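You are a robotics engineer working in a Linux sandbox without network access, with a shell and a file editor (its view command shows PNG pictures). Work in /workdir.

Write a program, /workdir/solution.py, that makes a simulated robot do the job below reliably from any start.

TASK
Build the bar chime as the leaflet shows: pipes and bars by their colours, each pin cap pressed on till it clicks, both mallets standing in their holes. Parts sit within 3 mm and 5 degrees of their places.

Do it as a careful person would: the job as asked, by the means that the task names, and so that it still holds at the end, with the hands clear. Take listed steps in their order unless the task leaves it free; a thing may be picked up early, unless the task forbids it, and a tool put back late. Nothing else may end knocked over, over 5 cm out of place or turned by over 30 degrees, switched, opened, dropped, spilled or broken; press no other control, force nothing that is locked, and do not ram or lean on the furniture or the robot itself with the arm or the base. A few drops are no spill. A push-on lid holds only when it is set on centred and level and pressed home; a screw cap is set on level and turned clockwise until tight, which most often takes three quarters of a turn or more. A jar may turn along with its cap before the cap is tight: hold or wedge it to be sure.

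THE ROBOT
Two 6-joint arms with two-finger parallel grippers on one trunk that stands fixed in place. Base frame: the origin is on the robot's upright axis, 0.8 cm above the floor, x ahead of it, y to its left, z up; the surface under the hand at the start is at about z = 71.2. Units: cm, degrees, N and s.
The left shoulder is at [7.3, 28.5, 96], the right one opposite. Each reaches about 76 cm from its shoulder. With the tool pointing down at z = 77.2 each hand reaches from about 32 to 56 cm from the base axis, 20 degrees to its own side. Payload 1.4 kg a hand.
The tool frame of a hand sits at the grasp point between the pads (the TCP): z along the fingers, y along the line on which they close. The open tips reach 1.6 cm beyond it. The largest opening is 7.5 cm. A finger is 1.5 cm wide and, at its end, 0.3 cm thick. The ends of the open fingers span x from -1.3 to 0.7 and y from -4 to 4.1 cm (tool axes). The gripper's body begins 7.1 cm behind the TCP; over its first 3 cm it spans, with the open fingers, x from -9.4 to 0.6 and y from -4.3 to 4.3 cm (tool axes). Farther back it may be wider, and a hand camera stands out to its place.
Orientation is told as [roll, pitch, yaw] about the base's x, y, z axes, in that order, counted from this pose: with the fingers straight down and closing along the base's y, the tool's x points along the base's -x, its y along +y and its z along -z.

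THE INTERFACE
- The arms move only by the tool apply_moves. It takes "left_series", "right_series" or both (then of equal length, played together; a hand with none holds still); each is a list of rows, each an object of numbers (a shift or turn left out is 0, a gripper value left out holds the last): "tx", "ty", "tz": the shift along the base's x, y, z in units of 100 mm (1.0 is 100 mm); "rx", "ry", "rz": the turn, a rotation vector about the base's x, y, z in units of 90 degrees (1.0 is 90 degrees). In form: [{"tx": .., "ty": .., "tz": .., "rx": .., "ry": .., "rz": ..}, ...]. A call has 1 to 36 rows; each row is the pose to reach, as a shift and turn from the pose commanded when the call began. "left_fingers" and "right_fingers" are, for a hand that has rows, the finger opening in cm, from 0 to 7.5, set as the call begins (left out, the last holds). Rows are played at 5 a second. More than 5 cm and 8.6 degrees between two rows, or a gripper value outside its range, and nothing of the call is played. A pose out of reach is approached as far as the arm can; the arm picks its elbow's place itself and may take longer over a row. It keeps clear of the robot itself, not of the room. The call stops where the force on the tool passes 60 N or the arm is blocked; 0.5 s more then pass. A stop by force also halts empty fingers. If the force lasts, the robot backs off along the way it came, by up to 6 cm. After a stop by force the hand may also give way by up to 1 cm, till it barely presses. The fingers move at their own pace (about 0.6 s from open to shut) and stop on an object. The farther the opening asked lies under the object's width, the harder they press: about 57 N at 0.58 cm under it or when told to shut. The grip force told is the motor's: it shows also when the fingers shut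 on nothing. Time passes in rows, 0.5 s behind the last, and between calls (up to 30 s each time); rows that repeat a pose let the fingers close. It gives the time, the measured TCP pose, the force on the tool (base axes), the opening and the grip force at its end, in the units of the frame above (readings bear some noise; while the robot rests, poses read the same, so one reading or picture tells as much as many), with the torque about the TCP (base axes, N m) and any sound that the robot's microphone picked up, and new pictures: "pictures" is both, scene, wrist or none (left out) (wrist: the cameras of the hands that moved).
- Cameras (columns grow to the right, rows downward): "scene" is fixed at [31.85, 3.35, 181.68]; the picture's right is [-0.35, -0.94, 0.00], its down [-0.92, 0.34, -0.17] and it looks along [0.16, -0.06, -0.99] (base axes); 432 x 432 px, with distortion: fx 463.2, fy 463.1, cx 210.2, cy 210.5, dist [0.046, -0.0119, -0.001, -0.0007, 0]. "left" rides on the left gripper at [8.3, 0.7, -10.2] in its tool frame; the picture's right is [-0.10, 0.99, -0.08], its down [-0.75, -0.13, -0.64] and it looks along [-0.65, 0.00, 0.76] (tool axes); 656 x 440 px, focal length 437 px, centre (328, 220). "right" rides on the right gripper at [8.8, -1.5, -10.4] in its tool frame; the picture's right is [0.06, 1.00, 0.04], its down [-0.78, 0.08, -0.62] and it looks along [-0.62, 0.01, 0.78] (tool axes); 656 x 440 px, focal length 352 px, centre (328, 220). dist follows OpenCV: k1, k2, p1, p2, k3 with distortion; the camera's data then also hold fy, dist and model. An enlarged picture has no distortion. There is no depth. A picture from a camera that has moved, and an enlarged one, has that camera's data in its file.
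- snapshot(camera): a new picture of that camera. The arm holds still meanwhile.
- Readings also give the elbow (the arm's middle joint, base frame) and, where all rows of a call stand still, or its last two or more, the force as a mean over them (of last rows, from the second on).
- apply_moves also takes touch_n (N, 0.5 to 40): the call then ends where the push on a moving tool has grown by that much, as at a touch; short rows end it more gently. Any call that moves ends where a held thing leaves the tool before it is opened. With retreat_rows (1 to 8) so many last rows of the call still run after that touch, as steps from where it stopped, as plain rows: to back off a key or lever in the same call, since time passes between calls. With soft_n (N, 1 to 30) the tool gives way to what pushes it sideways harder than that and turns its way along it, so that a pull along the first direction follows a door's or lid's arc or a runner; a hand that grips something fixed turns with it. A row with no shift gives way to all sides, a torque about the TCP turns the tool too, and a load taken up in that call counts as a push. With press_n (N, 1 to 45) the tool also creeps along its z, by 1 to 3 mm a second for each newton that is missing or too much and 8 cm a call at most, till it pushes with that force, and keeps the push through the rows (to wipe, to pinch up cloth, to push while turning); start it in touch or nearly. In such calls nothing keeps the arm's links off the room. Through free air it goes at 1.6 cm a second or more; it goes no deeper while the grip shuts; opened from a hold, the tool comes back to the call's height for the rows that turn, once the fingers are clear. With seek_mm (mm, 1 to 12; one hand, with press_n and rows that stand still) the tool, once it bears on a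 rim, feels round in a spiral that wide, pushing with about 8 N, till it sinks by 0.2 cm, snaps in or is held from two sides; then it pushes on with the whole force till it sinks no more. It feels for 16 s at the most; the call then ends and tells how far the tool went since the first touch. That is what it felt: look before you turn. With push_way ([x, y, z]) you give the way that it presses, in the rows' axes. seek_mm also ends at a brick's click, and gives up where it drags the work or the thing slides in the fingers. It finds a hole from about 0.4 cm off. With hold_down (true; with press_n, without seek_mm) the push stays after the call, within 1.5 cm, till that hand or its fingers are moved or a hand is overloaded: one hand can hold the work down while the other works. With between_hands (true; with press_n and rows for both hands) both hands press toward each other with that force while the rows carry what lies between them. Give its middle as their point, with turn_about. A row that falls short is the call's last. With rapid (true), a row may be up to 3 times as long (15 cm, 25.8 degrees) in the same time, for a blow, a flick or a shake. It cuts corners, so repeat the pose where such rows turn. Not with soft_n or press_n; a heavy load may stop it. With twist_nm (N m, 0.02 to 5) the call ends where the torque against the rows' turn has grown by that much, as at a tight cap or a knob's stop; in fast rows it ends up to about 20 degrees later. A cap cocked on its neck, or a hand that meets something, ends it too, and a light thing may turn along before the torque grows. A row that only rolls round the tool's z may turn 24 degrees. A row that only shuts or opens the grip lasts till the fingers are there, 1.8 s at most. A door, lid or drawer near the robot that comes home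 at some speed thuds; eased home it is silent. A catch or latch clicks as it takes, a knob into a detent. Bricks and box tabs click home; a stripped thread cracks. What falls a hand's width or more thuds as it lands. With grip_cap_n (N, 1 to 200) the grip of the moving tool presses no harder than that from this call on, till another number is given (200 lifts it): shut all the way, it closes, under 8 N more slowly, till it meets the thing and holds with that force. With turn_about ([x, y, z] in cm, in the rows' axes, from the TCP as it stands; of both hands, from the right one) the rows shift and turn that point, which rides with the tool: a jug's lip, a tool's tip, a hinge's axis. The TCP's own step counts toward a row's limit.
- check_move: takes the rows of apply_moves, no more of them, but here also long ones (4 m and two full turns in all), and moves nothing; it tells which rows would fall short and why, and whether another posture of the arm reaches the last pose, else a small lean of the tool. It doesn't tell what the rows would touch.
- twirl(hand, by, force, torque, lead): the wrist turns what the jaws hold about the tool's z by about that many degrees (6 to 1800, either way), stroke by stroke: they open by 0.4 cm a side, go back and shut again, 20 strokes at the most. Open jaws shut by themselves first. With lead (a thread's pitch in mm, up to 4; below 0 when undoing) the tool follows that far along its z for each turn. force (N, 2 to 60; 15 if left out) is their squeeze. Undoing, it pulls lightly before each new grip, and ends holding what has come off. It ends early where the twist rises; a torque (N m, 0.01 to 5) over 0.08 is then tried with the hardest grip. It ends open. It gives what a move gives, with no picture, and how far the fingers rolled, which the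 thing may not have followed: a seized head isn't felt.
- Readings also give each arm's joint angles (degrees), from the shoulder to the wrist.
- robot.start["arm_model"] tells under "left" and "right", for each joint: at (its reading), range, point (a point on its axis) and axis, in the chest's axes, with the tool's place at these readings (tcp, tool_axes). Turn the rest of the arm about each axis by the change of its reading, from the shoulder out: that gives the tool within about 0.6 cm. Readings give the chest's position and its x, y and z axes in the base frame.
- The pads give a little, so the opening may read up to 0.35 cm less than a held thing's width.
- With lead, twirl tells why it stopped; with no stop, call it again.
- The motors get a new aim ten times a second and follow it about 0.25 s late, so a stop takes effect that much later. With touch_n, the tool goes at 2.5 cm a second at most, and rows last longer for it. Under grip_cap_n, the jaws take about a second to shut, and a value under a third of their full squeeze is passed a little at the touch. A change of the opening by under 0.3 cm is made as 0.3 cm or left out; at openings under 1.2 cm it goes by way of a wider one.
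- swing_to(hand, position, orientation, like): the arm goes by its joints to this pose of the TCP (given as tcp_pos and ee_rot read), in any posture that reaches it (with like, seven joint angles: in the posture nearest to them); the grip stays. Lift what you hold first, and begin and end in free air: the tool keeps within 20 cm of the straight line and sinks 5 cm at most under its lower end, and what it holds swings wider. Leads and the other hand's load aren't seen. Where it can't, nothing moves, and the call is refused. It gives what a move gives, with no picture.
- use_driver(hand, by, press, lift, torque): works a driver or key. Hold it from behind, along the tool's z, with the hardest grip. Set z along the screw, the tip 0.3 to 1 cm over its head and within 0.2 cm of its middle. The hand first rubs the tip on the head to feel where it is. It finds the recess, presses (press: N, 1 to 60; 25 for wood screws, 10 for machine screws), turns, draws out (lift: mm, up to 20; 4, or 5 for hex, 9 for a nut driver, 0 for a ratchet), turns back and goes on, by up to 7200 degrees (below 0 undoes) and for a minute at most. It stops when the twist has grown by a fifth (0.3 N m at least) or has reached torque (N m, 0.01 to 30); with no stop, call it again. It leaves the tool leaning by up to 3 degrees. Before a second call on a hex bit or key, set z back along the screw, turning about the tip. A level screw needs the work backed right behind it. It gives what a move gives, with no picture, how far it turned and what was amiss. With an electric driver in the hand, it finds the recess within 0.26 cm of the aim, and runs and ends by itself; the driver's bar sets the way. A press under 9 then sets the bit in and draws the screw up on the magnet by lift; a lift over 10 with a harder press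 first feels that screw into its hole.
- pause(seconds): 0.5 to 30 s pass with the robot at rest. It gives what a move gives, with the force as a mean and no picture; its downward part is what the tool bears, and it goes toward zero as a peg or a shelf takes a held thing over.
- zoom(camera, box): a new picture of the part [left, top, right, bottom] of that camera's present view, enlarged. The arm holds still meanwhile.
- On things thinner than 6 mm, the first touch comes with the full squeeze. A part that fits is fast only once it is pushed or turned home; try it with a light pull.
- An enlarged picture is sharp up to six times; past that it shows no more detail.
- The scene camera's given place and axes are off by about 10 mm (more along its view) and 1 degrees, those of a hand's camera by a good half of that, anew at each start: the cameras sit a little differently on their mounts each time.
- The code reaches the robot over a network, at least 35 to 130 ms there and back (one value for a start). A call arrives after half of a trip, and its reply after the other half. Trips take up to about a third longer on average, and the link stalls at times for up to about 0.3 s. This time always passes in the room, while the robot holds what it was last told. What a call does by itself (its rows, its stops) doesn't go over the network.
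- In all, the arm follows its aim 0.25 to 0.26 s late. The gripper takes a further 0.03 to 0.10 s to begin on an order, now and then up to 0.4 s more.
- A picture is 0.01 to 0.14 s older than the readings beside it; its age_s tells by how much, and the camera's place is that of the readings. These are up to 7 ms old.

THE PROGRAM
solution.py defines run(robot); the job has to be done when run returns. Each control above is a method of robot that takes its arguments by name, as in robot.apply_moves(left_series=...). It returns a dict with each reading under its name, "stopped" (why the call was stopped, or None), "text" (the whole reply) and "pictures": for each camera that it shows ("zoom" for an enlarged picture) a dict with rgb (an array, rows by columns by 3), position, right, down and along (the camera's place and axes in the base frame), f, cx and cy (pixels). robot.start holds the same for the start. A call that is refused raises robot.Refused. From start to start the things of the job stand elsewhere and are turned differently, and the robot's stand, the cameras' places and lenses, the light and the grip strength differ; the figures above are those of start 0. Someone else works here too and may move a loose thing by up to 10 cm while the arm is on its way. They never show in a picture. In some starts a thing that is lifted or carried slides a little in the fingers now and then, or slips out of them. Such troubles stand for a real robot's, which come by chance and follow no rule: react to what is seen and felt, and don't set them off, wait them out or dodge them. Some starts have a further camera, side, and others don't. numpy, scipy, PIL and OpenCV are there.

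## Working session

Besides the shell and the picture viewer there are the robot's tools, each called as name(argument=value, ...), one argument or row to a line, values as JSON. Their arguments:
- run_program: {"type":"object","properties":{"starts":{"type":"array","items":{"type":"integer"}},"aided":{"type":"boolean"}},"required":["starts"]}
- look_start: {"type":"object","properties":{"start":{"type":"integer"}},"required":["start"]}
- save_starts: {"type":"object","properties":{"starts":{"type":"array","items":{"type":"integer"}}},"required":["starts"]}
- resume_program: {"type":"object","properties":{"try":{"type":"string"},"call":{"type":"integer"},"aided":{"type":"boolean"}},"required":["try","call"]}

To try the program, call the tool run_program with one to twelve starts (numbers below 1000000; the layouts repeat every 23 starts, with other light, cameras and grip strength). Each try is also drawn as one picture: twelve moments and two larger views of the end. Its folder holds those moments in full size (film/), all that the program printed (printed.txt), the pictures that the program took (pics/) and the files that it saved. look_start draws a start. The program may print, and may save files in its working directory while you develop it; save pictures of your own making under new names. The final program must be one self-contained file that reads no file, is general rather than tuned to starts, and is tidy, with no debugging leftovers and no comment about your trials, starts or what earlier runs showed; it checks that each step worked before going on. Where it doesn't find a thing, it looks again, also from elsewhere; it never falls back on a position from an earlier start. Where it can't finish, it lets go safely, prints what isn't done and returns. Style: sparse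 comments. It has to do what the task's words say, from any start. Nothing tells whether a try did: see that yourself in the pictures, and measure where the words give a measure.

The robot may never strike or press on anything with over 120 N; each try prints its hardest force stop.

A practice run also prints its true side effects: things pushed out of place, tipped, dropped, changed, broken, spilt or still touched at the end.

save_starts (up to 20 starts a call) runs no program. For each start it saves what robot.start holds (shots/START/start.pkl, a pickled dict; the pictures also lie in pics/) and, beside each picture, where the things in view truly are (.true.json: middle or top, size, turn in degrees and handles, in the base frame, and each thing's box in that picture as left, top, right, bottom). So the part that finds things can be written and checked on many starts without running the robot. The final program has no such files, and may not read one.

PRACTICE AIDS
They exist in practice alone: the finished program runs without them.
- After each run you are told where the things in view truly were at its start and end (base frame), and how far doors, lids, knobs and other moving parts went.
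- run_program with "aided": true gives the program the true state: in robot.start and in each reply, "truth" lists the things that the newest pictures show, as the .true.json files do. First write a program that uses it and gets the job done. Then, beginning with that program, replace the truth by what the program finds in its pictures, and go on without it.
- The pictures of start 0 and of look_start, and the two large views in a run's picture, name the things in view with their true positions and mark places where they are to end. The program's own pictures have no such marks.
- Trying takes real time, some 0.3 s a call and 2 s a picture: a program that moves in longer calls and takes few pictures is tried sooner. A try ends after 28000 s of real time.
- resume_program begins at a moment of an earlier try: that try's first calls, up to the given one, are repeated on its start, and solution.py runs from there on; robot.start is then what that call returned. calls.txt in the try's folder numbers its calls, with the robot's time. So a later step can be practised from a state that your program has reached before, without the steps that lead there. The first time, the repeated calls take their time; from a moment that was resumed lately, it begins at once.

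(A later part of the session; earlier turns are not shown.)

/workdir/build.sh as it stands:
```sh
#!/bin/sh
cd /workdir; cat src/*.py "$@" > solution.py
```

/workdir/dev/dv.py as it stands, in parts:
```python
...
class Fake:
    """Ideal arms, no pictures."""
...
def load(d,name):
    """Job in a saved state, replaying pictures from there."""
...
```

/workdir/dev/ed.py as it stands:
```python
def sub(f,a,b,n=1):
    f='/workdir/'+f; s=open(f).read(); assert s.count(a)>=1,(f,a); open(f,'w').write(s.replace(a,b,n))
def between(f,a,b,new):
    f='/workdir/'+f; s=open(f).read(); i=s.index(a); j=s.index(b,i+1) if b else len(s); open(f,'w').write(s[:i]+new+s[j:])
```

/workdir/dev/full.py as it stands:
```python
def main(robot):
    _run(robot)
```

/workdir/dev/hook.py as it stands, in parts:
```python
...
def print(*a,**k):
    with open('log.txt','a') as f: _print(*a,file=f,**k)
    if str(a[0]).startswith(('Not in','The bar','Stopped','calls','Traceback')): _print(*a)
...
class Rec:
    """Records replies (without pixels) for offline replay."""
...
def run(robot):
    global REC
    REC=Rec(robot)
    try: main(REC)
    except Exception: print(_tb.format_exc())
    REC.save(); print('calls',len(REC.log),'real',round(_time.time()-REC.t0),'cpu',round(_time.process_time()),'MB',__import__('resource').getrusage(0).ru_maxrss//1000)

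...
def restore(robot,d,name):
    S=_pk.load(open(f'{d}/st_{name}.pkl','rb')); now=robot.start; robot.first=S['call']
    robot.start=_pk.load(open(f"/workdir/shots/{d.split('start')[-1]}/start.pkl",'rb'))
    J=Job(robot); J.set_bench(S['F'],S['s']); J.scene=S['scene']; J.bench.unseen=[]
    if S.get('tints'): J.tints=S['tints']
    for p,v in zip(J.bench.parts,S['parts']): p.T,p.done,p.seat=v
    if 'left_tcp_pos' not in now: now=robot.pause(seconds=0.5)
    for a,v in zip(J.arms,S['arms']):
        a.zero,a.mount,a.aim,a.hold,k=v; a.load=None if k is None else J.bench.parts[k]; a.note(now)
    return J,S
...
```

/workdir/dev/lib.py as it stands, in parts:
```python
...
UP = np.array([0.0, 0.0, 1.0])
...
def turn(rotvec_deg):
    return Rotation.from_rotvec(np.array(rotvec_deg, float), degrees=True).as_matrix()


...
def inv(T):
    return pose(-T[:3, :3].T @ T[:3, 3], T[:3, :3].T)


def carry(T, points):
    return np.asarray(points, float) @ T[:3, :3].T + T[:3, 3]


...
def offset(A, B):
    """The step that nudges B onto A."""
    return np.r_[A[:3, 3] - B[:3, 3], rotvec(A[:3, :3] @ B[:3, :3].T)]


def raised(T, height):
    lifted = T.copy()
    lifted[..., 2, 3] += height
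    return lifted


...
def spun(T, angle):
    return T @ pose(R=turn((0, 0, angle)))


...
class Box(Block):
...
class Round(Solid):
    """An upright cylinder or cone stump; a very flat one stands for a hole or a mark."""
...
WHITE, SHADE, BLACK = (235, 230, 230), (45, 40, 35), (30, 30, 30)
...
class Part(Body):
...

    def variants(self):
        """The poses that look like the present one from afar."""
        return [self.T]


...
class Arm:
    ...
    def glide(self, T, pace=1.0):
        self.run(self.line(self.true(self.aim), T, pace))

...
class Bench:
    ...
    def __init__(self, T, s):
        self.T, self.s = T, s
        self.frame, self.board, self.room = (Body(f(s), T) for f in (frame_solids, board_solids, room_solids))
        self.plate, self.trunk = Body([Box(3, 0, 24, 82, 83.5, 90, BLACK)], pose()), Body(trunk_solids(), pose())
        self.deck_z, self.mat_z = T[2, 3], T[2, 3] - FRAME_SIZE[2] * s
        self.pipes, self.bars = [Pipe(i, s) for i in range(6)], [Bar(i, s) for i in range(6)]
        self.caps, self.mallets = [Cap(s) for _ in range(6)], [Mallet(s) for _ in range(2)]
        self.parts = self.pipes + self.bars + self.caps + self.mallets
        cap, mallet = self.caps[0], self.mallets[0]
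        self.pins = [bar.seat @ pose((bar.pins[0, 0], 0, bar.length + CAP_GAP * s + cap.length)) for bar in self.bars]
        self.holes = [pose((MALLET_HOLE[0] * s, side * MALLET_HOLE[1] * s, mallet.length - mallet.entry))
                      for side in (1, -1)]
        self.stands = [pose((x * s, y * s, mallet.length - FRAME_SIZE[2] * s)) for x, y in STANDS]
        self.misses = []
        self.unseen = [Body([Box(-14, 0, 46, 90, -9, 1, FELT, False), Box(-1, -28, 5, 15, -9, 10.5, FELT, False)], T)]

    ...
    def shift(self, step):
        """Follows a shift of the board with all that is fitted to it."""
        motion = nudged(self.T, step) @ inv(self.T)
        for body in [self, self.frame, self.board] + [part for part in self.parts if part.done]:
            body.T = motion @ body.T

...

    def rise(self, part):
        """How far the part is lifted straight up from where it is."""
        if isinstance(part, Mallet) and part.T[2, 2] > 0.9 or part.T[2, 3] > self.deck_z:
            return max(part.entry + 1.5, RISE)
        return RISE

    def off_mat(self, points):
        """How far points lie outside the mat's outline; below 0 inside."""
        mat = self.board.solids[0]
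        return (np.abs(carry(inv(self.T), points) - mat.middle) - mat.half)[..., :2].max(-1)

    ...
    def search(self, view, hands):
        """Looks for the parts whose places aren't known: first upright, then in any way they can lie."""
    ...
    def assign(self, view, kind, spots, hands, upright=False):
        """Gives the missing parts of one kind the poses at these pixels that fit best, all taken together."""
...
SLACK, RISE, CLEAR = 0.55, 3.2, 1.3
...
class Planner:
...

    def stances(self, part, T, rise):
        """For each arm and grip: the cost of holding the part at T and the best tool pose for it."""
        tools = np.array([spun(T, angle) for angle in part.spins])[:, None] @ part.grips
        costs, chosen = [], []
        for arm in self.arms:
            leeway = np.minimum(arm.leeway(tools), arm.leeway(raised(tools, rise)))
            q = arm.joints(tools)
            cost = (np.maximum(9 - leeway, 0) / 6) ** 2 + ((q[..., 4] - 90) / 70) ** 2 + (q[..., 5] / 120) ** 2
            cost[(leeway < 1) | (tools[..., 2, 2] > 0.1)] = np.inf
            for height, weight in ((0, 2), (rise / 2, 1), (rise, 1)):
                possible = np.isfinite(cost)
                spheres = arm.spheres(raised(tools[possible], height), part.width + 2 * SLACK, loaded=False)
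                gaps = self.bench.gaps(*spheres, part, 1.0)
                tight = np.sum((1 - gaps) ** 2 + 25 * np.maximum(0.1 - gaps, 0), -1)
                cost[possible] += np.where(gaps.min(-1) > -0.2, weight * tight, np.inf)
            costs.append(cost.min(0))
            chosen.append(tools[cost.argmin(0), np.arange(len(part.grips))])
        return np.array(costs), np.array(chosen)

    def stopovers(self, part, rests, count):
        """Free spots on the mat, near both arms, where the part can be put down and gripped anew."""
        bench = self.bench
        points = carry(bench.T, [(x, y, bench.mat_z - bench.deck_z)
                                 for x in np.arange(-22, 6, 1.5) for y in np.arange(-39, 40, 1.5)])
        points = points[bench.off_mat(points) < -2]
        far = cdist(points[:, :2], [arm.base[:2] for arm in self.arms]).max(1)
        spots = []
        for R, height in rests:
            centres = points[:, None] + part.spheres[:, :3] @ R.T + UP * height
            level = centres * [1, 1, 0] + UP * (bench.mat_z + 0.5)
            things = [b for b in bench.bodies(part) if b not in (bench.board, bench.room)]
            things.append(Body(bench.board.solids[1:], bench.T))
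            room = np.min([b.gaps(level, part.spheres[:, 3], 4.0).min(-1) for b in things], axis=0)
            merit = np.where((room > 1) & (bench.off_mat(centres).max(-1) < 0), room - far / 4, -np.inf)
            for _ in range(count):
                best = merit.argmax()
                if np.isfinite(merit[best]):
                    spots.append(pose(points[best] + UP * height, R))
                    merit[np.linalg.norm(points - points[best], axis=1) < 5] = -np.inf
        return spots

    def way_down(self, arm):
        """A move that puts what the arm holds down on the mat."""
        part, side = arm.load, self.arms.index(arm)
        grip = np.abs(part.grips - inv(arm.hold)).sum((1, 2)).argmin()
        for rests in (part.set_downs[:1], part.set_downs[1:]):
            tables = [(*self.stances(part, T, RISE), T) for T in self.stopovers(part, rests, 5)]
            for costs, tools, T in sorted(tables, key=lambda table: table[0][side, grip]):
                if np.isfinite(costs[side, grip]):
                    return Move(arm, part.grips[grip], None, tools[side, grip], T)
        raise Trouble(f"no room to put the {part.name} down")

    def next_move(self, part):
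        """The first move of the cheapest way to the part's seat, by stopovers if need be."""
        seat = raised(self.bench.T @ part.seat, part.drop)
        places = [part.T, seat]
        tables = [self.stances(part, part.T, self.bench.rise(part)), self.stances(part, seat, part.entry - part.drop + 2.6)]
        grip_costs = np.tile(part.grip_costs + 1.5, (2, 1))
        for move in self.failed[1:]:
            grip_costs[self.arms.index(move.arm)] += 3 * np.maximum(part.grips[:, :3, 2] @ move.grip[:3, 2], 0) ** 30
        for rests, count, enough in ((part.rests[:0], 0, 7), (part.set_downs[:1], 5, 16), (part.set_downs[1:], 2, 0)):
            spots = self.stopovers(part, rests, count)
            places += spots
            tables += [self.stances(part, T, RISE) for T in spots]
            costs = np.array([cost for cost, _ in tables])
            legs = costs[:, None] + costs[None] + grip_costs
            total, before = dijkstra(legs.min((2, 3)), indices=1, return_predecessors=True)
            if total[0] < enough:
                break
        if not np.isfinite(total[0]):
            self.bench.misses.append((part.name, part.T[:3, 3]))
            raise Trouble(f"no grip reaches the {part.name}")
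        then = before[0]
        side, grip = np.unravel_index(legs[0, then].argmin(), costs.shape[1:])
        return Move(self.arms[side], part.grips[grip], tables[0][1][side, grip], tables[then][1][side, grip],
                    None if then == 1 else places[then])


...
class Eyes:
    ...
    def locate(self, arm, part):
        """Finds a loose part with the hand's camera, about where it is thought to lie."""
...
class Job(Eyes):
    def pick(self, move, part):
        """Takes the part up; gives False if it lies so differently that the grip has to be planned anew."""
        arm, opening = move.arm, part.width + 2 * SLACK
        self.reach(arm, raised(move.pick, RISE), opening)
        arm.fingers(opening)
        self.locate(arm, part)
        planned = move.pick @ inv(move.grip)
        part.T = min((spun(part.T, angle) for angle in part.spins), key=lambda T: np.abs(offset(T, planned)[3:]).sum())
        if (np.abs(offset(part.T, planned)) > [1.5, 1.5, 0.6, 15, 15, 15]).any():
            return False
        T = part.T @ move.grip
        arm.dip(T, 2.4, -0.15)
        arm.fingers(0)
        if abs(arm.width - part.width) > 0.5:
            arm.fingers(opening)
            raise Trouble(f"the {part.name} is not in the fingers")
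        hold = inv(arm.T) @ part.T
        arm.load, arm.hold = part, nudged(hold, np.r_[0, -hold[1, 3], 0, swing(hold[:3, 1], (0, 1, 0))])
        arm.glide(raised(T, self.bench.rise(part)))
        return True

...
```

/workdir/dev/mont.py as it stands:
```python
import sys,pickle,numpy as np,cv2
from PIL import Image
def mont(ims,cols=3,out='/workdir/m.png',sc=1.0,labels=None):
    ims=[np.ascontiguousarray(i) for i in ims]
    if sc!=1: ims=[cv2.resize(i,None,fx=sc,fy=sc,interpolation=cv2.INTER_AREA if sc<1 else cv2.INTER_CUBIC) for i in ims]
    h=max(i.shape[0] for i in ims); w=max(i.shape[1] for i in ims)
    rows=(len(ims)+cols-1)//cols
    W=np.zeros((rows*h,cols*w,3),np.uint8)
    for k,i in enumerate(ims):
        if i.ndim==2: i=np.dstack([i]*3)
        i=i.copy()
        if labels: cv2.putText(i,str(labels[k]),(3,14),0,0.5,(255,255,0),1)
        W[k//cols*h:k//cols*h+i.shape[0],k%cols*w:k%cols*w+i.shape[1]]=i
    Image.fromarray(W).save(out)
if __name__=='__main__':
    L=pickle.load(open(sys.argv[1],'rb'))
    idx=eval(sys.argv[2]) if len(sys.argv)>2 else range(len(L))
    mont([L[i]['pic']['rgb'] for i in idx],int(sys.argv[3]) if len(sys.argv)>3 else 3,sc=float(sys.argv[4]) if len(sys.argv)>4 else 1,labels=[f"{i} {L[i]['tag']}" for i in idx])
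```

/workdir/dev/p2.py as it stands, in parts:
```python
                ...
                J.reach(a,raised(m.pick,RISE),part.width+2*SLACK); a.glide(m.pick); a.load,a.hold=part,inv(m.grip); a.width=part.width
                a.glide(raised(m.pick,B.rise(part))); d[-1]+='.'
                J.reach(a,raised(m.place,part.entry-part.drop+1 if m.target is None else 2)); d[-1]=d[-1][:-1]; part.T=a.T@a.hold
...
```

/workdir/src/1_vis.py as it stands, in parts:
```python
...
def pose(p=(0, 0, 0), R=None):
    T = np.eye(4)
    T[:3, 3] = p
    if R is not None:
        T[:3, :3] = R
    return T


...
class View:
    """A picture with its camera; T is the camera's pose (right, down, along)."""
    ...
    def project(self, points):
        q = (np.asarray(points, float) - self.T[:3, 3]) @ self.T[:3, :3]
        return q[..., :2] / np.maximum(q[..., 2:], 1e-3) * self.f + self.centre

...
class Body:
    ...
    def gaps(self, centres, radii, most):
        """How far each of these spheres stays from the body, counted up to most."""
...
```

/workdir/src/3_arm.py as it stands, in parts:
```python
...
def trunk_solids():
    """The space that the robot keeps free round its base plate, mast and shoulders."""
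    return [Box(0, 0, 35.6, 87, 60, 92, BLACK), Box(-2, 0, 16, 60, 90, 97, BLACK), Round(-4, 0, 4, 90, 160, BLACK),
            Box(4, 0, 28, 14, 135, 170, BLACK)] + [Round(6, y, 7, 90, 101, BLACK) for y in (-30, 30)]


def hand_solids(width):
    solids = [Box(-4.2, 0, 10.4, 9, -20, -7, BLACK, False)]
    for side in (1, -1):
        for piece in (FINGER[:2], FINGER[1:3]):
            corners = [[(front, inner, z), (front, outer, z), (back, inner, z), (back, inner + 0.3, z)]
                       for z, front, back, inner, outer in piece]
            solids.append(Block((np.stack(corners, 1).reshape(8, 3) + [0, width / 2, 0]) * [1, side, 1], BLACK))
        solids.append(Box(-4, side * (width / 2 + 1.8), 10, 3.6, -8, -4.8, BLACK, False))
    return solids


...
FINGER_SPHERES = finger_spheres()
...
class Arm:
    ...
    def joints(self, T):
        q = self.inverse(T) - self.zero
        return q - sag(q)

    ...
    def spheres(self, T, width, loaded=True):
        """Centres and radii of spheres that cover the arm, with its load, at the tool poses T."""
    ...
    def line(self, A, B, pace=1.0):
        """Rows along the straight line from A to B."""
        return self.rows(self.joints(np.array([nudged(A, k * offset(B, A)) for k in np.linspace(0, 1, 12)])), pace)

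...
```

```bash
cd /workdir/dev && cat > w5.py <<'EOF'
from dv import *
D=pickle.load(open('../runs/024_start9/D.pkl','rb')); J=Job(Fake(9))
nf=2*len(FINGER_SPHERES); G=dict(fing=slice(0,nf),palm=slice(nf,nf+9),body=slice(nf+9,nf+11),cam=slice(nf+11,nf+15),fore=slice(nf+15,nf+21),motor=slice(nf+21,nf+22))
C=[];H=[]
for i,P,t in D:
    a=J.arms[i]; m=re.search(r"\(row (\d+): the arm would meet the robot's body; short by (\S+) cm",t)
    if m and int(m[1])>7: k=int(m[1])-1; T=pose((float(m[2]),0,0))@P[k]; hit=1
    elif 'short' not in t: T=P[-1]; hit=0
    else: continue
    c,r=a.spheres(T,7.5); C.append(c); H.append(hit)
C=np.array(C); H=np.array(H,bool)
for zt in (82,83,83.5,84,85,87):
    tr=Body([Box(0,0,35.6,87,60,zt,BLACK)],pose()); g=tr.gaps(C,r,20); m=g.min(1)
    print(zt,np.percentile(m[H],[0,5,25,50,75,95,100]),np.percentile(m[~H],[0,5,25,50]))
tr=Body([Box(0,0,35.6,87,60,83.5,BLACK)],pose()); g=tr.gaps(C,r,20); m=g.min(1); who=np.array([min(G,key=lambda n:x[G[n]].min()) for x in g])
for n in G:
    k=H&(who==n)
    if k.any(): print(n,k.sum(),np.percentile(m[k],[0,5,25,50,75,95,100]))
k=~H; P=C[k]; x=P[...,0]-r
for lo,hi in ((84,88),(88,92),(92,96),(96,104)):
    s=(P[...,2]>lo)&(P[...,2]<hi)
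    print(lo,hi,[round(float(x[s&(abs(abs(P[...,1])-y)<5)].min()),1) for y in (5,15,25,30,35)])
EOF
python w5.py; python - <<'EOF'
import cv2,glob,numpy as np
ims=[cv2.resize(cv2.imread(f'/workdir/shots/{i}/pics/000_scene.png'),(440,440)) for i in (6,7,11)]+[cv2.resize(cv2.imread(f),(586,440)) for f in sorted(glob.glob('/workdir/shots/*/pics/000_side.png'))[:1]]
im=np.hstack(ims); cv2.imwrite('/workdir/m.png',(255*(im/255)**.6).astype(np.uint8))
EOF
```

```text
82 [-3.77 -1.74 -0.86 -0.18  0.42  1.78  5.41] [-4.31 -1.33  0.09  1.73]
83 [-3.77 -1.78 -1.02 -0.43  0.09  1.02  5.29] [-4.31 -1.36 -0.03  1.31]
83.5 [-3.77 -1.83 -1.07 -0.57 -0.04  0.63  5.22] [-4.31 -1.36 -0.09  1.06]
84 [-3.77 -1.84 -1.14 -0.63 -0.12  0.35  5.16] [-4.31 -1.36 -0.35  0.83]
85 [-3.77 -2.14 -1.21 -0.81 -0.33  0.14  5.02] [-4.31 -1.58 -0.72  0.31]
87 [-3.77 -2.35 -1.39 -1.19 -0.55  0.12  3.64] [-4.31 -3.11 -1.66 -0.72]
fing 137 [-3.77 -2.22 -1.16 -0.75 -0.23  0.76  5.22]
palm 10 [-2.55 -2.45 -1.74 -1.25 -0.83 -0.29 -0.21]
cam 76 [-2.8  -1.16 -0.7  -0.16  0.09  0.4   0.86]
84 88 [10.6, 9.6, 12.2, 12.2, 14.3]
88 92 [12.1, 9.9, 10.7, 10.7, 9.8]
92 96 [14.5, 12.4, 13.2, 13.2, 13.4]
96 104 [10.9, 11.6, 11.9, 14.4, 16.1]
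```

View /workdir/m.png

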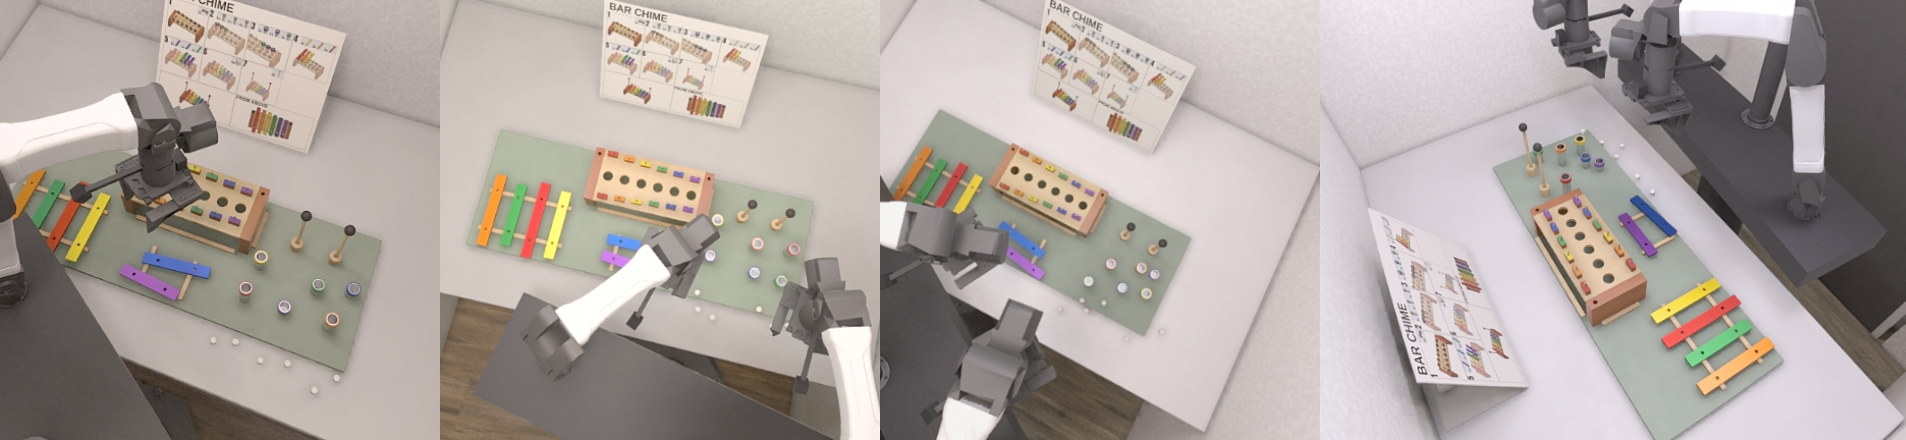

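```bash
cd /workdir/dev && cat > w6.py <<'EOF'
from dv import *
ims=[]
for i in range(12):
    P=Fake(i).start['pictures']
    for c in (['side'] if 'side' in P else [])+(['scene'] if i in (7,) else []):
        v=View(P[c]); im=(255*(v.rgb/255)**.5).astype(np.uint8).copy()
        for b,col in ((Box(3,0,24,82,83.5,90,BLACK),(255,0,0)),(Box(0,0,34,85,77,83,BLACK),(0,255,0))):
            for k in range(8):
                for bit in (1,2,4):
                    if not k&bit: cv2.line(im,*[tuple(v.project(b.corners[j]).astype(int).tolist()) for j in (k,k|bit)],col,1)
        ims.append(cv2.resize(im,(int(im.shape[1]*420/im.shape[0]),420)))
print(len(ims)); mont(ims[:6],3)
EOF
python w6.py
```

```text
8
```

View /workdir/m.png

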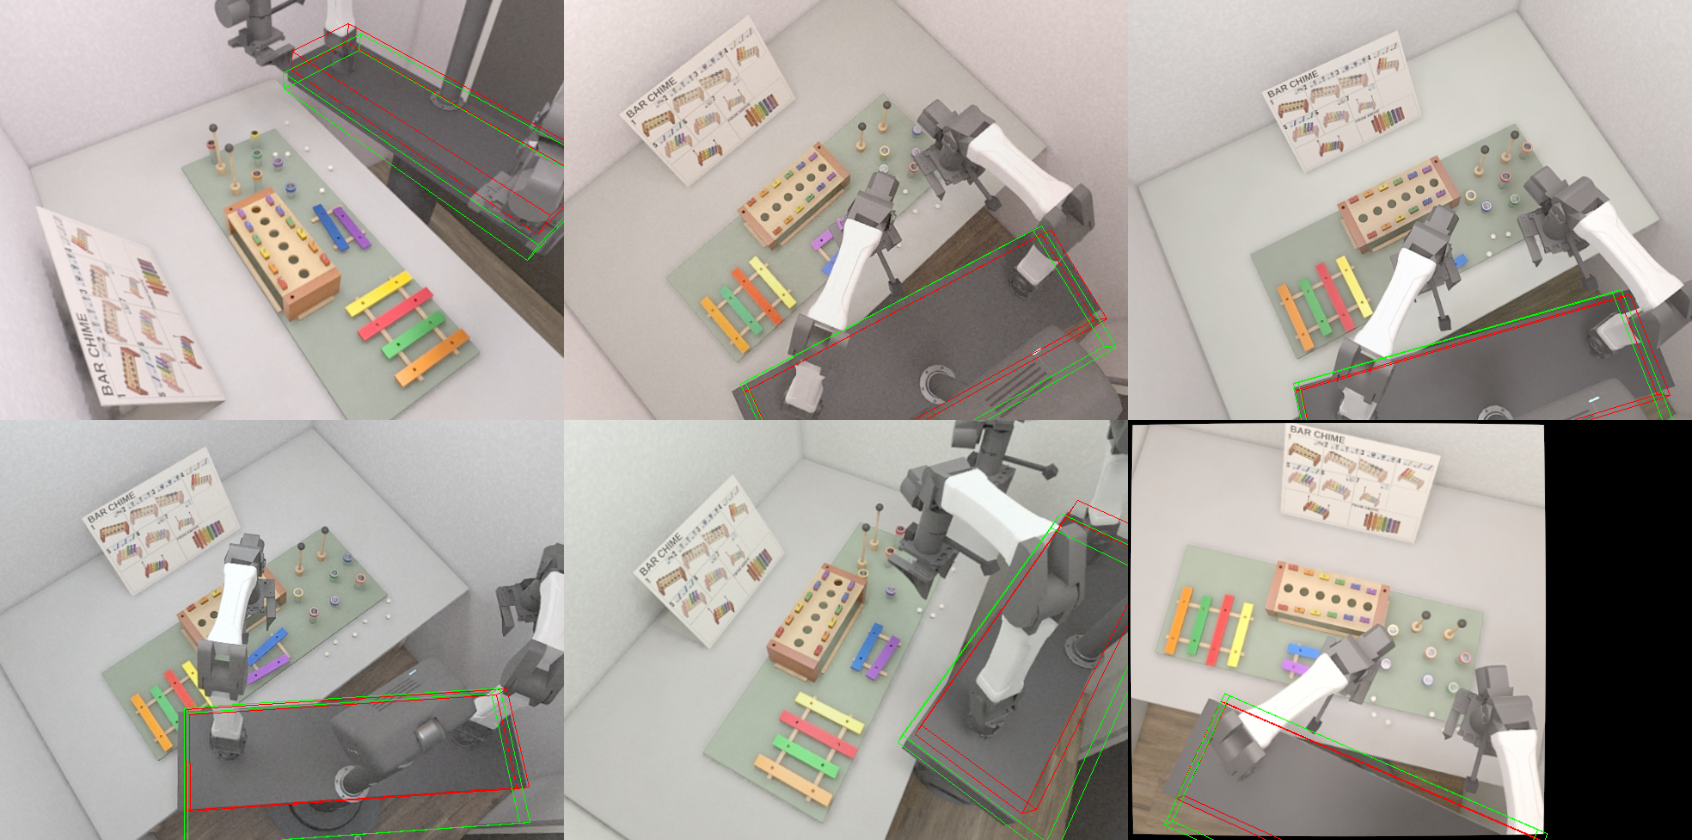

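```bash
cd /workdir/dev && python - <<'EOF'
from ed import *
between('src/3_arm.py','    return [Box(0, 0, 35.6','\n\ndef hand_solids','''    return [Box(0, 0, 35.6, 87.6, 77, 84, BLACK), Box(-2, 0, 16, 60, 84, 97, BLACK), Round(-4, 0, 4, 84, 160, BLACK),
            Box(4, 0, 28, 14, 135, 170, BLACK)] + [Round(6, y, 7, 84, 101, BLACK) for y in (-30, 30)]
''')
sub('src/4_bench.py','Body([Box(3, 0, 24, 82, 83.5, 90, BLACK)], pose())','Body(trunk_solids()[:1], pose())')
sub('src/5_plan.py','(bench.off_mat(centres).max(-1) < 0)','(bench.off_mat(centres).max(-1) < 3)')
between('src/5_plan.py','    def stances(','            cost[(leeway < 1)','''    def stances(self, part, T, rise, skews=(0,)):
        """For each arm and grip: the cost of holding the part at T and the best tool pose for it.

        A skew leans the hand sideways; the part then turns into the fingers as they shut.
        """
        turns = np.array(list(itertools.product(part.spins, skews)))
        tools = np.array([spun(T, spin) @ pose(R=turn((skew, 0, 0))) for spin, skew in turns])[:, None] @ part.grips
        costs, chosen = [], []
        for arm in self.arms:
            leeway = np.minimum(arm.leeway(tools), arm.leeway(raised(tools, rise)))
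            q = arm.joints(tools)
            cost = (np.maximum(9 - leeway, 0) / 6) ** 2 + ((q[..., 4] - 90) / 70) ** 2 + (q[..., 5] / 120) ** 2
            cost += abs(turns[:, 1:]) / 3
''')
sub('src/5_plan.py','''        tables = [self.stances(part, part.T, self.bench.rise(part)), self.stances(part, seat, part.entry - part.drop + 2.6)]
''','''        tables = [self.stances(part, part.T, self.bench.rise(part), (0, -7, 7, -14, 14)),
                  self.stances(part, seat, part.entry - part.drop + 2.6)]
''')
sub('src/5_plan.py','''        for rests, count, enough in ((part.rests[:0], 0, 7), (part.set_downs[:1], 5, 16), (part.set_downs[1:], 2, 0)):
''','''        for rests, count, enough in (([], 0, 7), (part.set_downs[:1], 5, 16), (part.set_downs[1:], 2, 30),
                                     (part.set_downs, 12, 0)):
''')
sub('src/7_job.py','''        self.locate(arm, part)
        planned = move.pick @ inv(move.grip)
        part.T = min((spun(part.T, angle) for angle in part.spins), key=lambda T: np.abs(offset(T, planned)[3:]).sum())
        if (np.abs(offset(part.T, planned)) > [1.5, 1.5, 0.6, 15, 15, 15]).any():
            return False
        T = part.T @ move.grip
''','''        planned = part.spun_like(move.pick @ inv(move.grip))
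        self.locate(arm, part)
        part.T = part.spun_like(planned)
        if (np.abs(offset(part.T, planned)) > [1.5, 1.5, 0.6, 15, 15, 15]).any():
            return False
        T = part.T @ inv(planned) @ move.pick
''')
sub('src/2_kit.py','''    def variants(self):
        """The poses that''','''    def spun_like(self, T):
        """The present pose, turned about its axis to be nearest to T."""
        return min((spun(self.T, angle) for angle in self.spins), key=lambda S: np.linalg.norm(offset(S, T)[3:]))

    def variants(self):
        """The poses that''')
EOF
cat ../src/*.py > lib.py
(python p2.py "range(6)" > /tmp/a.txt 2>&1 & python p2.py "range(6,12)" > /tmp/b.txt 2>&1; wait); cat /tmp/a.txt /tmp/b.txt | sed 's/(0\.[6789])//g; s/(1.0)//g'
```

```text
0 r52 l39 r45 r39 r39 r32 | l10s-2 l25s2 l25s-2 l39s2 r32s-2 r32s-2 | r32 r25 r32 r25 l32 l18 | r50 l70 1500 48
1 l45 r52 r52 l39 r39 r32 | l18s-2 l18s-2 l18s-2 l25s-2 r39s2 r32s-2 | l18 r25 l32 r25 l10 l-12b | r50 l60(0.5) 1723 49
2 r0>l32 l45 r45 r39 r32 r32 | l25s-2 l25s-2 l32s-2 l32s-2 r32s-2 r25s-2 | l25 r25 l32 r18 l18 l18 | r50 l60(0.4) 1651 52
3 l52 l52 l25 l25 r52 l32 | l10s-2 l18s-2 l18s-2 l18s-2 l25s-2 l39s2 | l18 l32 l25 r32 l18 l0 | r60 l50(0.5) 1579 53
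4 l52 l32 r45 l39 r39 r32 | l10s-2 l10s-2 l18s-2 l18s-2 l32s-2 r32s-2 | r32 r32 r32 r25 r39 l0 | r50 l60(0.5) 1514 39
5 r60 r52 r45 r45 r39 r32 | l10s-2 l18s-2 l25s-2 l39s2 l39s-2 r32s-2 | r32 r25 r32 r25 l25 l18 | r60(0.5) r90 1459 36
6 l10 l45 l18 l39 r60 l25 | l0 l10s-2 l0s-3.5 l0 l0s-2 l10s-2 | l18 l32 l25 l39 l0 l0 | l60 l40(0.4) 1531 48
7 l39 l25 l-12 l25 l18 l18 | l10s2 l10s2 l10s-2 l10s-2 l10s-2 l10s-2 | l0 l10 l0 l18 l0 l0 | l50 l40 1548 51
8 l39 r52 l39 r39 l32 r32 | l18s-2 l18s-2 l18s-2 l25s-2 r32s-2 r32s-2 | l32 r25 r32 r25 l10 l0 | r50 l60 1710 55
9 l45 l45 r52 l39 l25 l25 | l10s-2 l10s-2 l10s-2 l18s-2 r39s-2 l25s-2 | l18 l32 l25 r32 l0 l0 | r50 l50 1636 52
10 l32 l45 l39 r45 l25 l25 | l10s-2 l10s-2 l10s-2 l18s-2 l18s-2 r32s-2 | l18 l32 l25 r25 l10 l0 | r50 l50(0.4) 1676 42
11 l39 l60 r52 l25 l45 r45 | l10s2 l-12s-2b.>no free way for the left arm l10s2 l0s3.5b>l0s-3.5b r39s-2 l32s-2 | l39 r39 r39 r39 l25 l10 | r60 l50 1686 34
```

```bash
cd /workdir/dev && python - <<'EOF'
from ed import *
between('src/4_bench.py','    def rise(self','    def off_mat','''    def lift_off(self, part):
        """The shifts by which a part leaves its place: straight up, but first out from under the robot's base plate."""
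        centres = carry(part.T, part.spheres[:, :3])
        if isinstance(part, Mallet) and part.T[2, 2] > 0.9 or part.T[2, 3] > self.deck_z:
            return [UP * max(part.entry + 1.5, RISE)]
        if isinstance(part, Bar):
            shifts = np.outer(np.arange(0, 10, 0.5), part.T[:3, 0] * [1, 1, 0] * np.sign(part.T[0, 0]))
            beside = centres * [1, 1, 0] + self.plate.solids[0].middle + shifts[:, None]
            out = shifts[np.argmax(self.plate.gaps(beside, part.spheres[:, 3], 0.5).min(1))]
            if out.any():
                return [UP * 0.5, out + UP * 0.7, out + UP * RISE]
        return [UP * RISE]

''')
sub('src/5_plan.py','def stances(self, part, T, rise, skews=(0,)):','def stances(self, part, T, shifts=(UP * RISE,), skews=(0,)):')
sub('src/5_plan.py','''        A skew leans''','''        The hand also has to get to these shifts from there. A skew leans''')
sub('src/5_plan.py','''A skew leans the hand sideways; the part then turns into the fingers as they shut.''','''A skew leans it sideways; the part then
        turns into the fingers as they shut.''')
sub('src/5_plan.py','''        costs, chosen = [], []
        for arm in self.arms:
            leeway = np.minimum(arm.leeway(tools), arm.leeway(raised(tools, rise)))
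''','''        costs, chosen, above = [], [], shifts[-1] * UP
        passed = np.unique([0 * UP, above / 2, above, *shifts[-2:]], axis=0)
        for arm in self.arms:
            leeway = np.minimum(arm.leeway(tools), arm.leeway(pose(shifts[-1]) @ tools))
''')
sub('src/5_plan.py','''            for height, weight in ((0, 2), (rise / 2, 1), (rise, 1)):
''','''            for shift in passed:
''')
sub('src/5_plan.py','raised(tools[possible], height)','pose(shift) @ tools[possible]')
sub('src/5_plan.py','weight * tight','(2 - shift.any()) * tight')
sub('src/5_plan.py','self.stances(part, T, RISE)','self.stances(part, T)',5)
sub('src/5_plan.py','self.bench.rise(part)','self.bench.lift_off(part)')
sub('src/5_plan.py','self.stances(part, seat, part.entry - part.drop + 2.6)','self.stances(part, seat, [UP * (part.entry - part.drop + 2.6)])')
sub('src/7_job.py','''        arm.glide(raised(T, self.bench.rise(part)))
''','''        for shift in self.bench.lift_off(part):
            arm.glide(pose(shift) @ T)
''')
sub('dev/p2.py',"a.glide(raised(m.pick,B.rise(part))); d[-1]+='.'","[a.glide(pose(s)@m.pick) for s in B.lift_off(part)]; d[-1]+=f'[{np.hypot(*B.lift_off(part)[-1][:2]):.1f}]'.replace('[0.0]','')+'.'")
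EOF
cat ../src/*.py > lib.py
(python p2.py "[6,7]" > /tmp/a.txt 2>&1 & python p2.py "[11,10]" > /tmp/b.txt 2>&1; wait); cat /tmp/a.txt /tmp/b.txt | sed 's/(0\.[6789])//g; s/(1.0)//g'; cd ..; ./build.sh dev/hook.py dev/full.py; python -m pyflakes solution.py 2>&1 | head
```

```text
6 l10 l45 l18 l39 r60 l25 | l0[6.0] l10s-2 l0s-3.5[1.0] l0[4.0] l0s-2 l10s-2 | l18 l32 l25 l39 l0 l0 | l60 l40(0.4) 1548 43
7 l39 l25 l-12 l25 l18 l18 | l10s2 l10s2 l10s-2 l10s-2 l10s-2 l10s-2 | l0 l10 l0 l18 l0 l0 | l50 l40 1548 58
11 l39 l60 r52 l25 l45 r45 | l10s2 l-12s-2b[5.5](0.1) l10s2 l0s3.5b[1.0]>l0s-3.5b r39s-2 l32s-2 | l39 r39 r39 r39 l25 l10 | r60 l50 1789 45
10 l32 l45 l39 r45 l25 l25 | l10s-2 l10s-2 l10s-2 l18s-2 l18s-2 r32s-2 | l18 l32 l25 r25 l10 l0 | r50 l50(0.4) 1676 57
python3.13: No module named pyflakes
```

```bash
cd /workdir/dev && python - <<'EOF'
from ed import *
sub('dev/hook.py',"    REC=Rec(robot)\n","    REC=Rec(robot)\n    if 'arm_model' in robot.start: _pk.dump(dict(robot.start),open('start.pkl','wb'))\n")
sub('dev/hook.py','''open(f"/workdir/shots/{d.split('start')[-1]}/start.pkl",'rb')''','''open(sorted(__import__('glob').glob(f"/workdir/runs/*_start{d.split('start')[-1]}/start.pkl")or[f"/workdir/shots/{d.split('start')[-1]}/start.pkl"])[0],'rb')''')
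EOF
cd ..; ./build.sh dev/hook.py dev/full.py; df -h /workdir | tail -1; du -sh runs
```

```text
/dev/vda        252G  3.3G   78G   4% /
1.6G	runs
```

run_program(
  starts=[6,8,10,11,24,26],
)

```text
start 6: the program ran to its end; ended at 1212 s after 617 calls; force stops 0; side effects: none; picture: runs/025_start6/film.png
truly, at the start (base frame, cm): red collared pipe middle [44.2, 4.8, 78.1], turned 146.0 degrees; red tone bar middle [22.4, 42.9, 75.7], turned -57.0 degrees; orange collared pipe middle [54.5, -10.2, 77.7], turned -59.0 degrees; orange tone bar middle [16.2, 52.4, 75.7], turned -57.0 degrees; yellow collared pipe middle [51.3, 8.8, 77.3], turned -8.0 degrees; yellow tone bar middle [25.5, 38.2, 75.7], turned -57.0 degrees; green collared pipe middle [57.6, -2.8, 76.8], turned 152.0 degrees; green tone bar middle [19.3, 47.7, 75.7], turned -57.0 degrees; blue collared pipe middle [63.2, -7.6, 76.5], turned -30.0 degrees; blue tone bar middle [36.3, 19.2, 75.7], turned -140.0 degrees; purple collared pipe middle [49.2, -2.2, 76.1], turned 115.0 degrees; purple tone bar middle [29.5, 19.3, 75.7], turned -152.0 degrees; chime mallet middle [60.7, 7.6, 83.1], turned -57.0 degrees; chime mallet middle [65.5, 0.3, 83.1], turned -57.0 degrees; pin cap middle [33.6, 1.4, 73.7], turned 154.0 degrees; pin cap middle [37.2, -1.5, 73.7], turned -53.0 degrees
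truly, at the end (base frame, cm): red collared pipe middle [43.5, 37.8, 79.8], turned -164.0 degrees; red tone bar middle [43.5, 37.9, 84.3], turned -58.0 degrees; orange collared pipe middle [45.7, 34.3, 80.2], turned -40.0 degrees; orange tone bar middle [45.7, 34.3, 84.3], turned -58.0 degrees; yellow collared pipe middle [47.9, 30.7, 80.6], turned 41.0 degrees; yellow tone bar middle [47.9, 30.7, 84.3], turned -58.0 degrees; green collared pipe middle [50.1, 27.2, 81.1], turned 157.0 degrees; green tone bar middle [50.2, 27.2, 84.3], turned -58.0 degrees; blue collared pipe middle [52.3, 23.7, 81.4], turned -44.0 degrees; blue tone bar middle [52.3, 23.7, 84.3], turned -58.0 degrees; purple collared pipe middle [54.5, 20.1, 81.7], turned 136.0 degrees; purple tone bar middle [54.7, 20.1, 84.3], turned -58.0 degrees; chime mallet middle [45.8, 43.1, 88.2], turned -13.0 degrees; chime mallet middle [60.8, 19.9, 88.2], turned -44.0 degrees; pin cap middle [38.9, 35.0, 85.4], turned -158.0 degrees; pin cap middle [41.3, 31.6, 85.4], turned 57.0 degrees
The bar chime is built.
calls 618 real 1479 cpu 152 MB 278

start 8: the program ran to its end; ended at 1649 s after 829 calls; force stops 0; side effects: none; picture: runs/025_start8/film.png
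truly, at the start (base frame, cm): red collared pipe middle [49.1, -14.0, 76.3], turned -3.0 degrees; red tone bar middle [39.3, 32.4, 73.9], turned -86.0 degrees; orange collared pipe middle [49.9, -31.1, 75.8], turned 51.0 degrees; orange tone bar middle [38.6, 43.9, 73.9], turned -86.0 degrees; yellow collared pipe middle [43.5, -19.9, 75.4], turned 29.0 degrees; yellow tone bar middle [39.7, 26.7, 73.9], turned -86.0 degrees; green collared pipe middle [46.5, -24.5, 74.9], turned 117.0 degrees; green tone bar middle [38.9, 38.2, 73.9], turned -86.0 degrees; blue collared pipe middle [40.3, -17.1, 74.6], turned 85.0 degrees; blue tone bar middle [36.0, 5.1, 73.9], turned -173.0 degrees; purple collared pipe middle [43.4, -27.6, 74.2], turned -175.0 degrees; purple tone bar middle [40.2, 5.3, 73.9], turned -171.0 degrees; chime mallet middle [55.6, -18.2, 81.4], turned -86.0 degrees; chime mallet middle [56.2, -27.1, 81.4], turned -86.0 degrees; pin cap middle [30.2, -2.2, 71.7], turned -88.0 degrees; pin cap middle [34.6, -7.9, 73.2], turned -176.0 degrees
truly, at the end (base frame, cm): red tone bar middle [54.3, 17.4, 82.6], turned -86.0 degrees; orange tone bar middle [54.5, 13.0, 82.6], turned -86.0 degrees; yellow tone bar middle [54.8, 8.8, 82.6], turned -87.0 degrees; green collared pipe middle [55.1, 4.6, 79.3], turned 155.0 degrees; green tone bar middle [55.2, 4.6, 82.6], turned -86.0 degrees; blue collared pipe middle [55.4, 0.2, 79.6], turned 121.0 degrees; blue tone bar middle [55.5, 0.2, 82.6], turned 94.0 degrees; purple collared pipe middle [55.7, -4.0, 80.0], turned -125.0 degrees; purple tone bar middle [55.6, -4.0, 82.6], turned 94.0 degrees; chime mallet middle [59.0, 21.4, 86.6], turned -55.0 degrees; chime mallet middle [61.0, -7.0, 86.6],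 turned -71.0 degrees; pin cap middle [48.8, 17.0, 83.8], turned 79.0 degrees; pin cap middle [49.4, 12.7, 83.8], turned -135.0 degrees; pin cap middle [49.9, 8.5, 83.8], turned -11.0 degrees; pin cap middle [50.6, 4.2, 83.8], turned 124.0 degrees; pin cap middle [51.2, 0.0, 83.8], turned -38.0 degrees
The bar chime is built.
calls 830 real 2029 cpu 253 MB 278

start 10: the program ran to its end; ended at 1399 s after 747 calls; force stops 0; side effects: none; picture: runs/025_start10/film.png
truly, at the start (base frame, cm): red collared pipe middle [48.6, -7.2, 77.0], turned 79.0 degrees; red tone bar middle [36.5, 38.7, 74.6], turned -85.0 degrees; orange collared pipe middle [45.4, -19.2, 76.5], turned 68.0 degrees; orange tone bar middle [35.5, 50.0, 74.6], turned -85.0 degrees; yellow collared pipe middle [39.2, -20.7, 76.1], turned -27.0 degrees; yellow tone bar middle [37.0, 33.1, 74.6], turned -85.0 degrees; green collared pipe middle [51.0, -22.9, 75.6], turned 102.0 degrees; green tone bar middle [36.0, 44.4, 74.6], turned -85.0 degrees; blue collared pipe middle [39.9, -15.3, 75.3], turned -92.0 degrees; blue tone bar middle [32.1, 9.1, 74.6], turned 13.0 degrees; purple collared pipe middle [37.0, -12.5, 75.0], turned 48.0 degrees; purple tone bar middle [38.3, 12.5, 74.6], turned 5.0 degrees; chime mallet middle [53.7, -10.6, 82.0], turned -85.0 degrees; chime mallet middle [54.5, -19.4, 82.0], turned -85.0 degrees; pin cap middle [27.5, 0.8, 72.5], turned 72.0 degrees; pin cap middle [28.4, -6.2, 72.5], turned -4.0 degrees
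truly, at the end (base frame, cm): red collared pipe middle [51.6, 24.3, 78.6], turned 105.0 degrees; red tone bar middle [51.6, 24.3, 83.2], turned -85.0 degrees; orange collared pipe middle [51.9, 20.0, 79.1], turned 66.0 degrees; orange tone bar middle [51.9, 20.1, 83.2], turned -85.0 degrees; yellow collared pipe middle [52.3, 15.9, 79.4], turned -27.0 degrees; yellow tone bar middle [52.3, 15.8, 83.2], turned -85.0 degrees; green collared pipe middle [52.7, 11.7, 79.9], turned 108.0 degrees; green tone bar middle [52.7, 11.8, 83.2], turned -85.0 degrees; blue collared pipe middle [53.1, 7.5, 80.2], turned -104.0 degrees; blue tone bar middle [53.0, 7.5, 83.2], turned 95.0 degrees; purple collared pipe middle [53.5, 3.4, 80.6], turned 58.0 degrees; purple tone bar middle [53.4, 3.4, 83.2], turned -84.0 degrees; chime mallet middle [56.6, 28.3, 87.1], turned -54.0 degrees; chime mallet middle [58.9, 0.8, 87.1], turned -54.0 degrees; pin cap middle [46.2, 23.8, 84.3], turned 155.0 degrees; pin cap middle [49.6, 3.0, 84.3], turned 38.0 degrees
The bar chime is built.
calls 748 real 1725 cpu 195 MB 341

start 11: the program ran to its end; ended at 4457 s after 2409 calls; force stops 0; side effects: none; picture: runs/025_start11/film.png
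truly, at the start (base frame, cm): red collared pipe middle [54.8, -7.4, 76.1], turned -67.0 degrees; red tone bar middle [27.4, 32.6, 73.8], turned -59.0 degrees; orange collared pipe middle [61.0, -12.4, 75.7], turned -17.0 degrees; orange tone bar middle [21.9, 41.9, 73.8], turned -59.0 degrees; yellow collared pipe middle [58.6, -18.5, 75.3], turned -115.0 degrees; yellow tone bar middle [30.2, 28.0, 73.8], turned -59.0 degrees; green collared pipe middle [47.7, -8.1, 74.9], turned 60.0 degrees; green tone bar middle [24.7, 37.3, 73.8], turned -59.0 degrees; blue collared pipe middle [54.3, -14.2, 74.6], turned 122.0 degrees; blue tone bar middle [38.3, 10.9, 73.8], turned -158.0 degrees; purple collared pipe middle [63.5, -15.7, 74.2], turned -102.0 degrees; purple tone bar middle [35.5, 5.6, 73.8], turned -158.0 degrees; chime mallet middle [62.6, -2.8, 80.9], turned -59.0 degrees; chime mallet middle [66.8, -10.0, 80.9], turned -59.0 degrees; pin cap middle [37.5, -10.4, 71.9], turned -145.0 degrees; pin cap middle [43.7, -11.4, 73.2], turned -177.0 degrees
truly, at the end (base frame, cm): red collared pipe middle [47.0, 26.7, 77.7], turned -23.0 degrees; red tone bar middle [47.0, 26.7, 82.0], turned -60.0 degrees; orange collared pipe middle [48.9, 23.3, 78.1], turned -21.0 degrees; orange tone bar middle [49.1, 23.3, 82.0], turned -60.0 degrees; yellow collared pipe middle [51.0, 19.8, 78.5], turned -79.0 degrees; yellow tone bar middle [51.0, 19.7, 82.0], turned -60.0 degrees; green collared pipe middle [53.0, 16.3, 79.0], turned 78.0 degrees; green tone bar middle [53.1, 16.3, 82.0], turned -60.0 degrees; blue collared pipe middle [55.0, 12.9, 79.2], turned 155.0 degrees; blue tone bar middle [55.0, 12.9, 82.0], turned -60.0 degrees; purple collared pipe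 middle [57.0, 9.4, 79.6], turned -79.0 degrees; purple tone bar middle [57.0, 9.3, 82.0], turned -60.0 degrees; chime mallet middle [62.6, -2.8, 80.9], turned -59.0 degrees; chime mallet middle [66.9, -10.0, 80.9], turned -59.0 degrees; pin cap middle [42.5, 24.1, 83.1], turned -35.0 degrees; pin cap middle [44.8, 20.8, 83.1], turned 76.0 degrees
Stopped: the pin cap can't be fitted.
Not in place: pin cap, pin cap, mallet, mallet.
calls 2410 real 7486 cpu 815 MB 370

start 24: the program ran to its end; ended at 1299 s after 648 calls; force stops 0; side effects: none; picture: runs/025_start24/film.png
truly, at the start (base frame, cm): red collared pipe middle [46.1, -18.8, 76.3], turned 72.0 degrees; red tone bar middle [42.0, 34.2, 73.9], turned -90.0 degrees; orange collared pipe middle [49.1, -28.6, 75.8], turned -24.0 degrees; orange tone bar middle [42.0, 45.7, 73.9], turned -90.0 degrees; yellow collared pipe middle [52.8, -11.3, 75.4], turned 1.0 degrees; yellow tone bar middle [41.9, 28.5, 73.9], turned -90.0 degrees; green collared pipe middle [39.9, -21.3, 74.9], turned 30.0 degrees; green tone bar middle [42.0, 40.0, 73.9], turned -90.0 degrees; blue collared pipe middle [43.5, -24.2, 74.7], turned -110.0 degrees; blue tone bar middle [40.9, 6.4, 73.9], turned 180.0 degrees; purple collared pipe middle [45.9, -7.6, 74.3], turned -105.0 degrees; purple tone bar middle [35.7, 7.2, 73.9], turned 176.0 degrees; chime mallet middle [54.6, -16.9, 81.4], turned -90.0 degrees; chime mallet middle [54.5, -25.7, 81.4], turned -90.0 degrees; pin cap middle [30.4, -4.1, 71.8], turned -16.0 degrees; pin cap middle [35.5, -6.1, 73.2], turned 59.0 degrees
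truly, at the end (base frame, cm): red collared pipe middle [55.7, 18.3, 78.0], turned 102.0 degrees; red tone bar middle [55.8, 18.3, 82.5], turned -90.0 degrees; orange tone bar middle [55.7, 14.0, 82.5], turned -90.0 degrees; yellow collared pipe middle [55.7, 9.8, 78.8], turned 10.0 degrees; yellow tone bar middle [55.7, 9.9, 82.5], turned -90.0 degrees; green collared pipe middle [55.7, 5.6, 79.3], turned 61.0 degrees; green tone bar middle [55.7, 5.6, 82.5], turned -90.0 degrees; blue collared pipe middle [55.7, 1.4, 79.6], turned -84.0 degrees; blue tone bar middle [55.6, 1.4, 82.5], turned 90.0 degrees; purple collared pipe middle [55.7, -2.8, 80.0], turned -93.0 degrees; purple tone bar middle [55.6, -2.9, 82.5], turned 90.0 degrees; chime mallet middle [61.2, 21.5, 86.5], turned -60.0 degrees; chime mallet middle [60.4, -6.1, 86.5], turned -65.0 degrees; pin cap middle [50.6, 14.1, 83.7], turned 44.0 degrees; pin cap middle [50.3, 18.3, 83.7], turned 108.0 degrees; pin cap middle [50.8, 9.9, 83.7], turned -52.0 degrees
The bar chime is built.
calls 649 real 1626 cpu 193 MB 284

start 26: the program ran to its end; ended at 1470 s after 732 calls; force stops 0; side effects: none; picture: runs/025_start26/film.png
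truly, at the start (base frame, cm): red collared pipe middle [47.5, -22.8, 76.2], turned 5.0 degrees; red tone bar middle [40.6, 38.3, 73.9], turned -86.0 degrees; orange collared pipe middle [52.1, -18.2, 75.8], turned -79.0 degrees; orange tone bar middle [39.9, 49.2, 73.9], turned -86.0 degrees; yellow collared pipe middle [48.6, -5.8, 75.4], turned 173.0 degrees; yellow tone bar middle [40.9, 32.9, 73.9], turned -86.0 degrees; green collared pipe middle [43.5, -11.0, 74.9], turned 53.0 degrees; green tone bar middle [40.2, 43.7, 73.9], turned -86.0 degrees; blue collared pipe middle [43.3, -21.7, 74.7], turned -120.0 degrees; blue tone bar middle [35.0, 10.2, 73.7], turned -158.0 degrees; purple collared pipe middle [41.1, -6.5, 74.3], turned 119.0 degrees; purple tone bar middle [41.1, 15.4, 73.9], turned -158.0 degrees; chime mallet middle [55.9, -9.3, 81.0], turned -86.0 degrees; chime mallet middle [56.4, -17.4, 81.0], turned -86.0 degrees; pin cap middle [34.1, 2.6, 73.3], turned -18.0 degrees; pin cap middle [33.2, -9.5, 72.0], turned 139.0 degrees
truly, at the end (base frame, cm): red collared pipe middle [55.0, 24.2, 77.8], turned 40.0 degrees; red tone bar middle [55.1, 24.2, 82.1], turned -87.0 degrees; orange collared pipe middle [55.3, 20.1, 78.2], turned -93.0 degrees; orange tone bar middle [55.3, 20.1, 82.1], turned -87.0 degrees; yellow collared pipe middle [55.5, 16.1, 78.6], turned 160.0 degrees; yellow tone bar middle [55.5, 16.1, 82.1], turned -87.0 degrees; green collared pipe middle [55.6, 12.2, 79.1], turned 40.0 degrees; green tone bar middle [55.6, 12.0, 82.1], turned -87.0 degrees; blue collared pipe middle [55.9, 8.1, 79.3], turned -78.0 degrees; blue tone bar middle [55.9, 8.1, 82.1], turned -87.0 degrees; purple collared pipe middle [56.1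, 4.2, 79.7], turned 106.0 degrees; purple tone bar middle [56.2, 4.1, 82.1], turned -87.0 degrees; chime mallet middle [59.4, 28.0, 85.9], turned -42.0 degrees; chime mallet middle [61.2, 1.2, 85.9], turned -71.0 degrees; pin cap middle [49.8, 23.9, 83.2], turned -32.0 degrees; pin cap middle [50.3, 19.9, 83.2], turned 124.0 degrees
The bar chime is built.
calls 733 real 1889 cpu 184 MB 280
```

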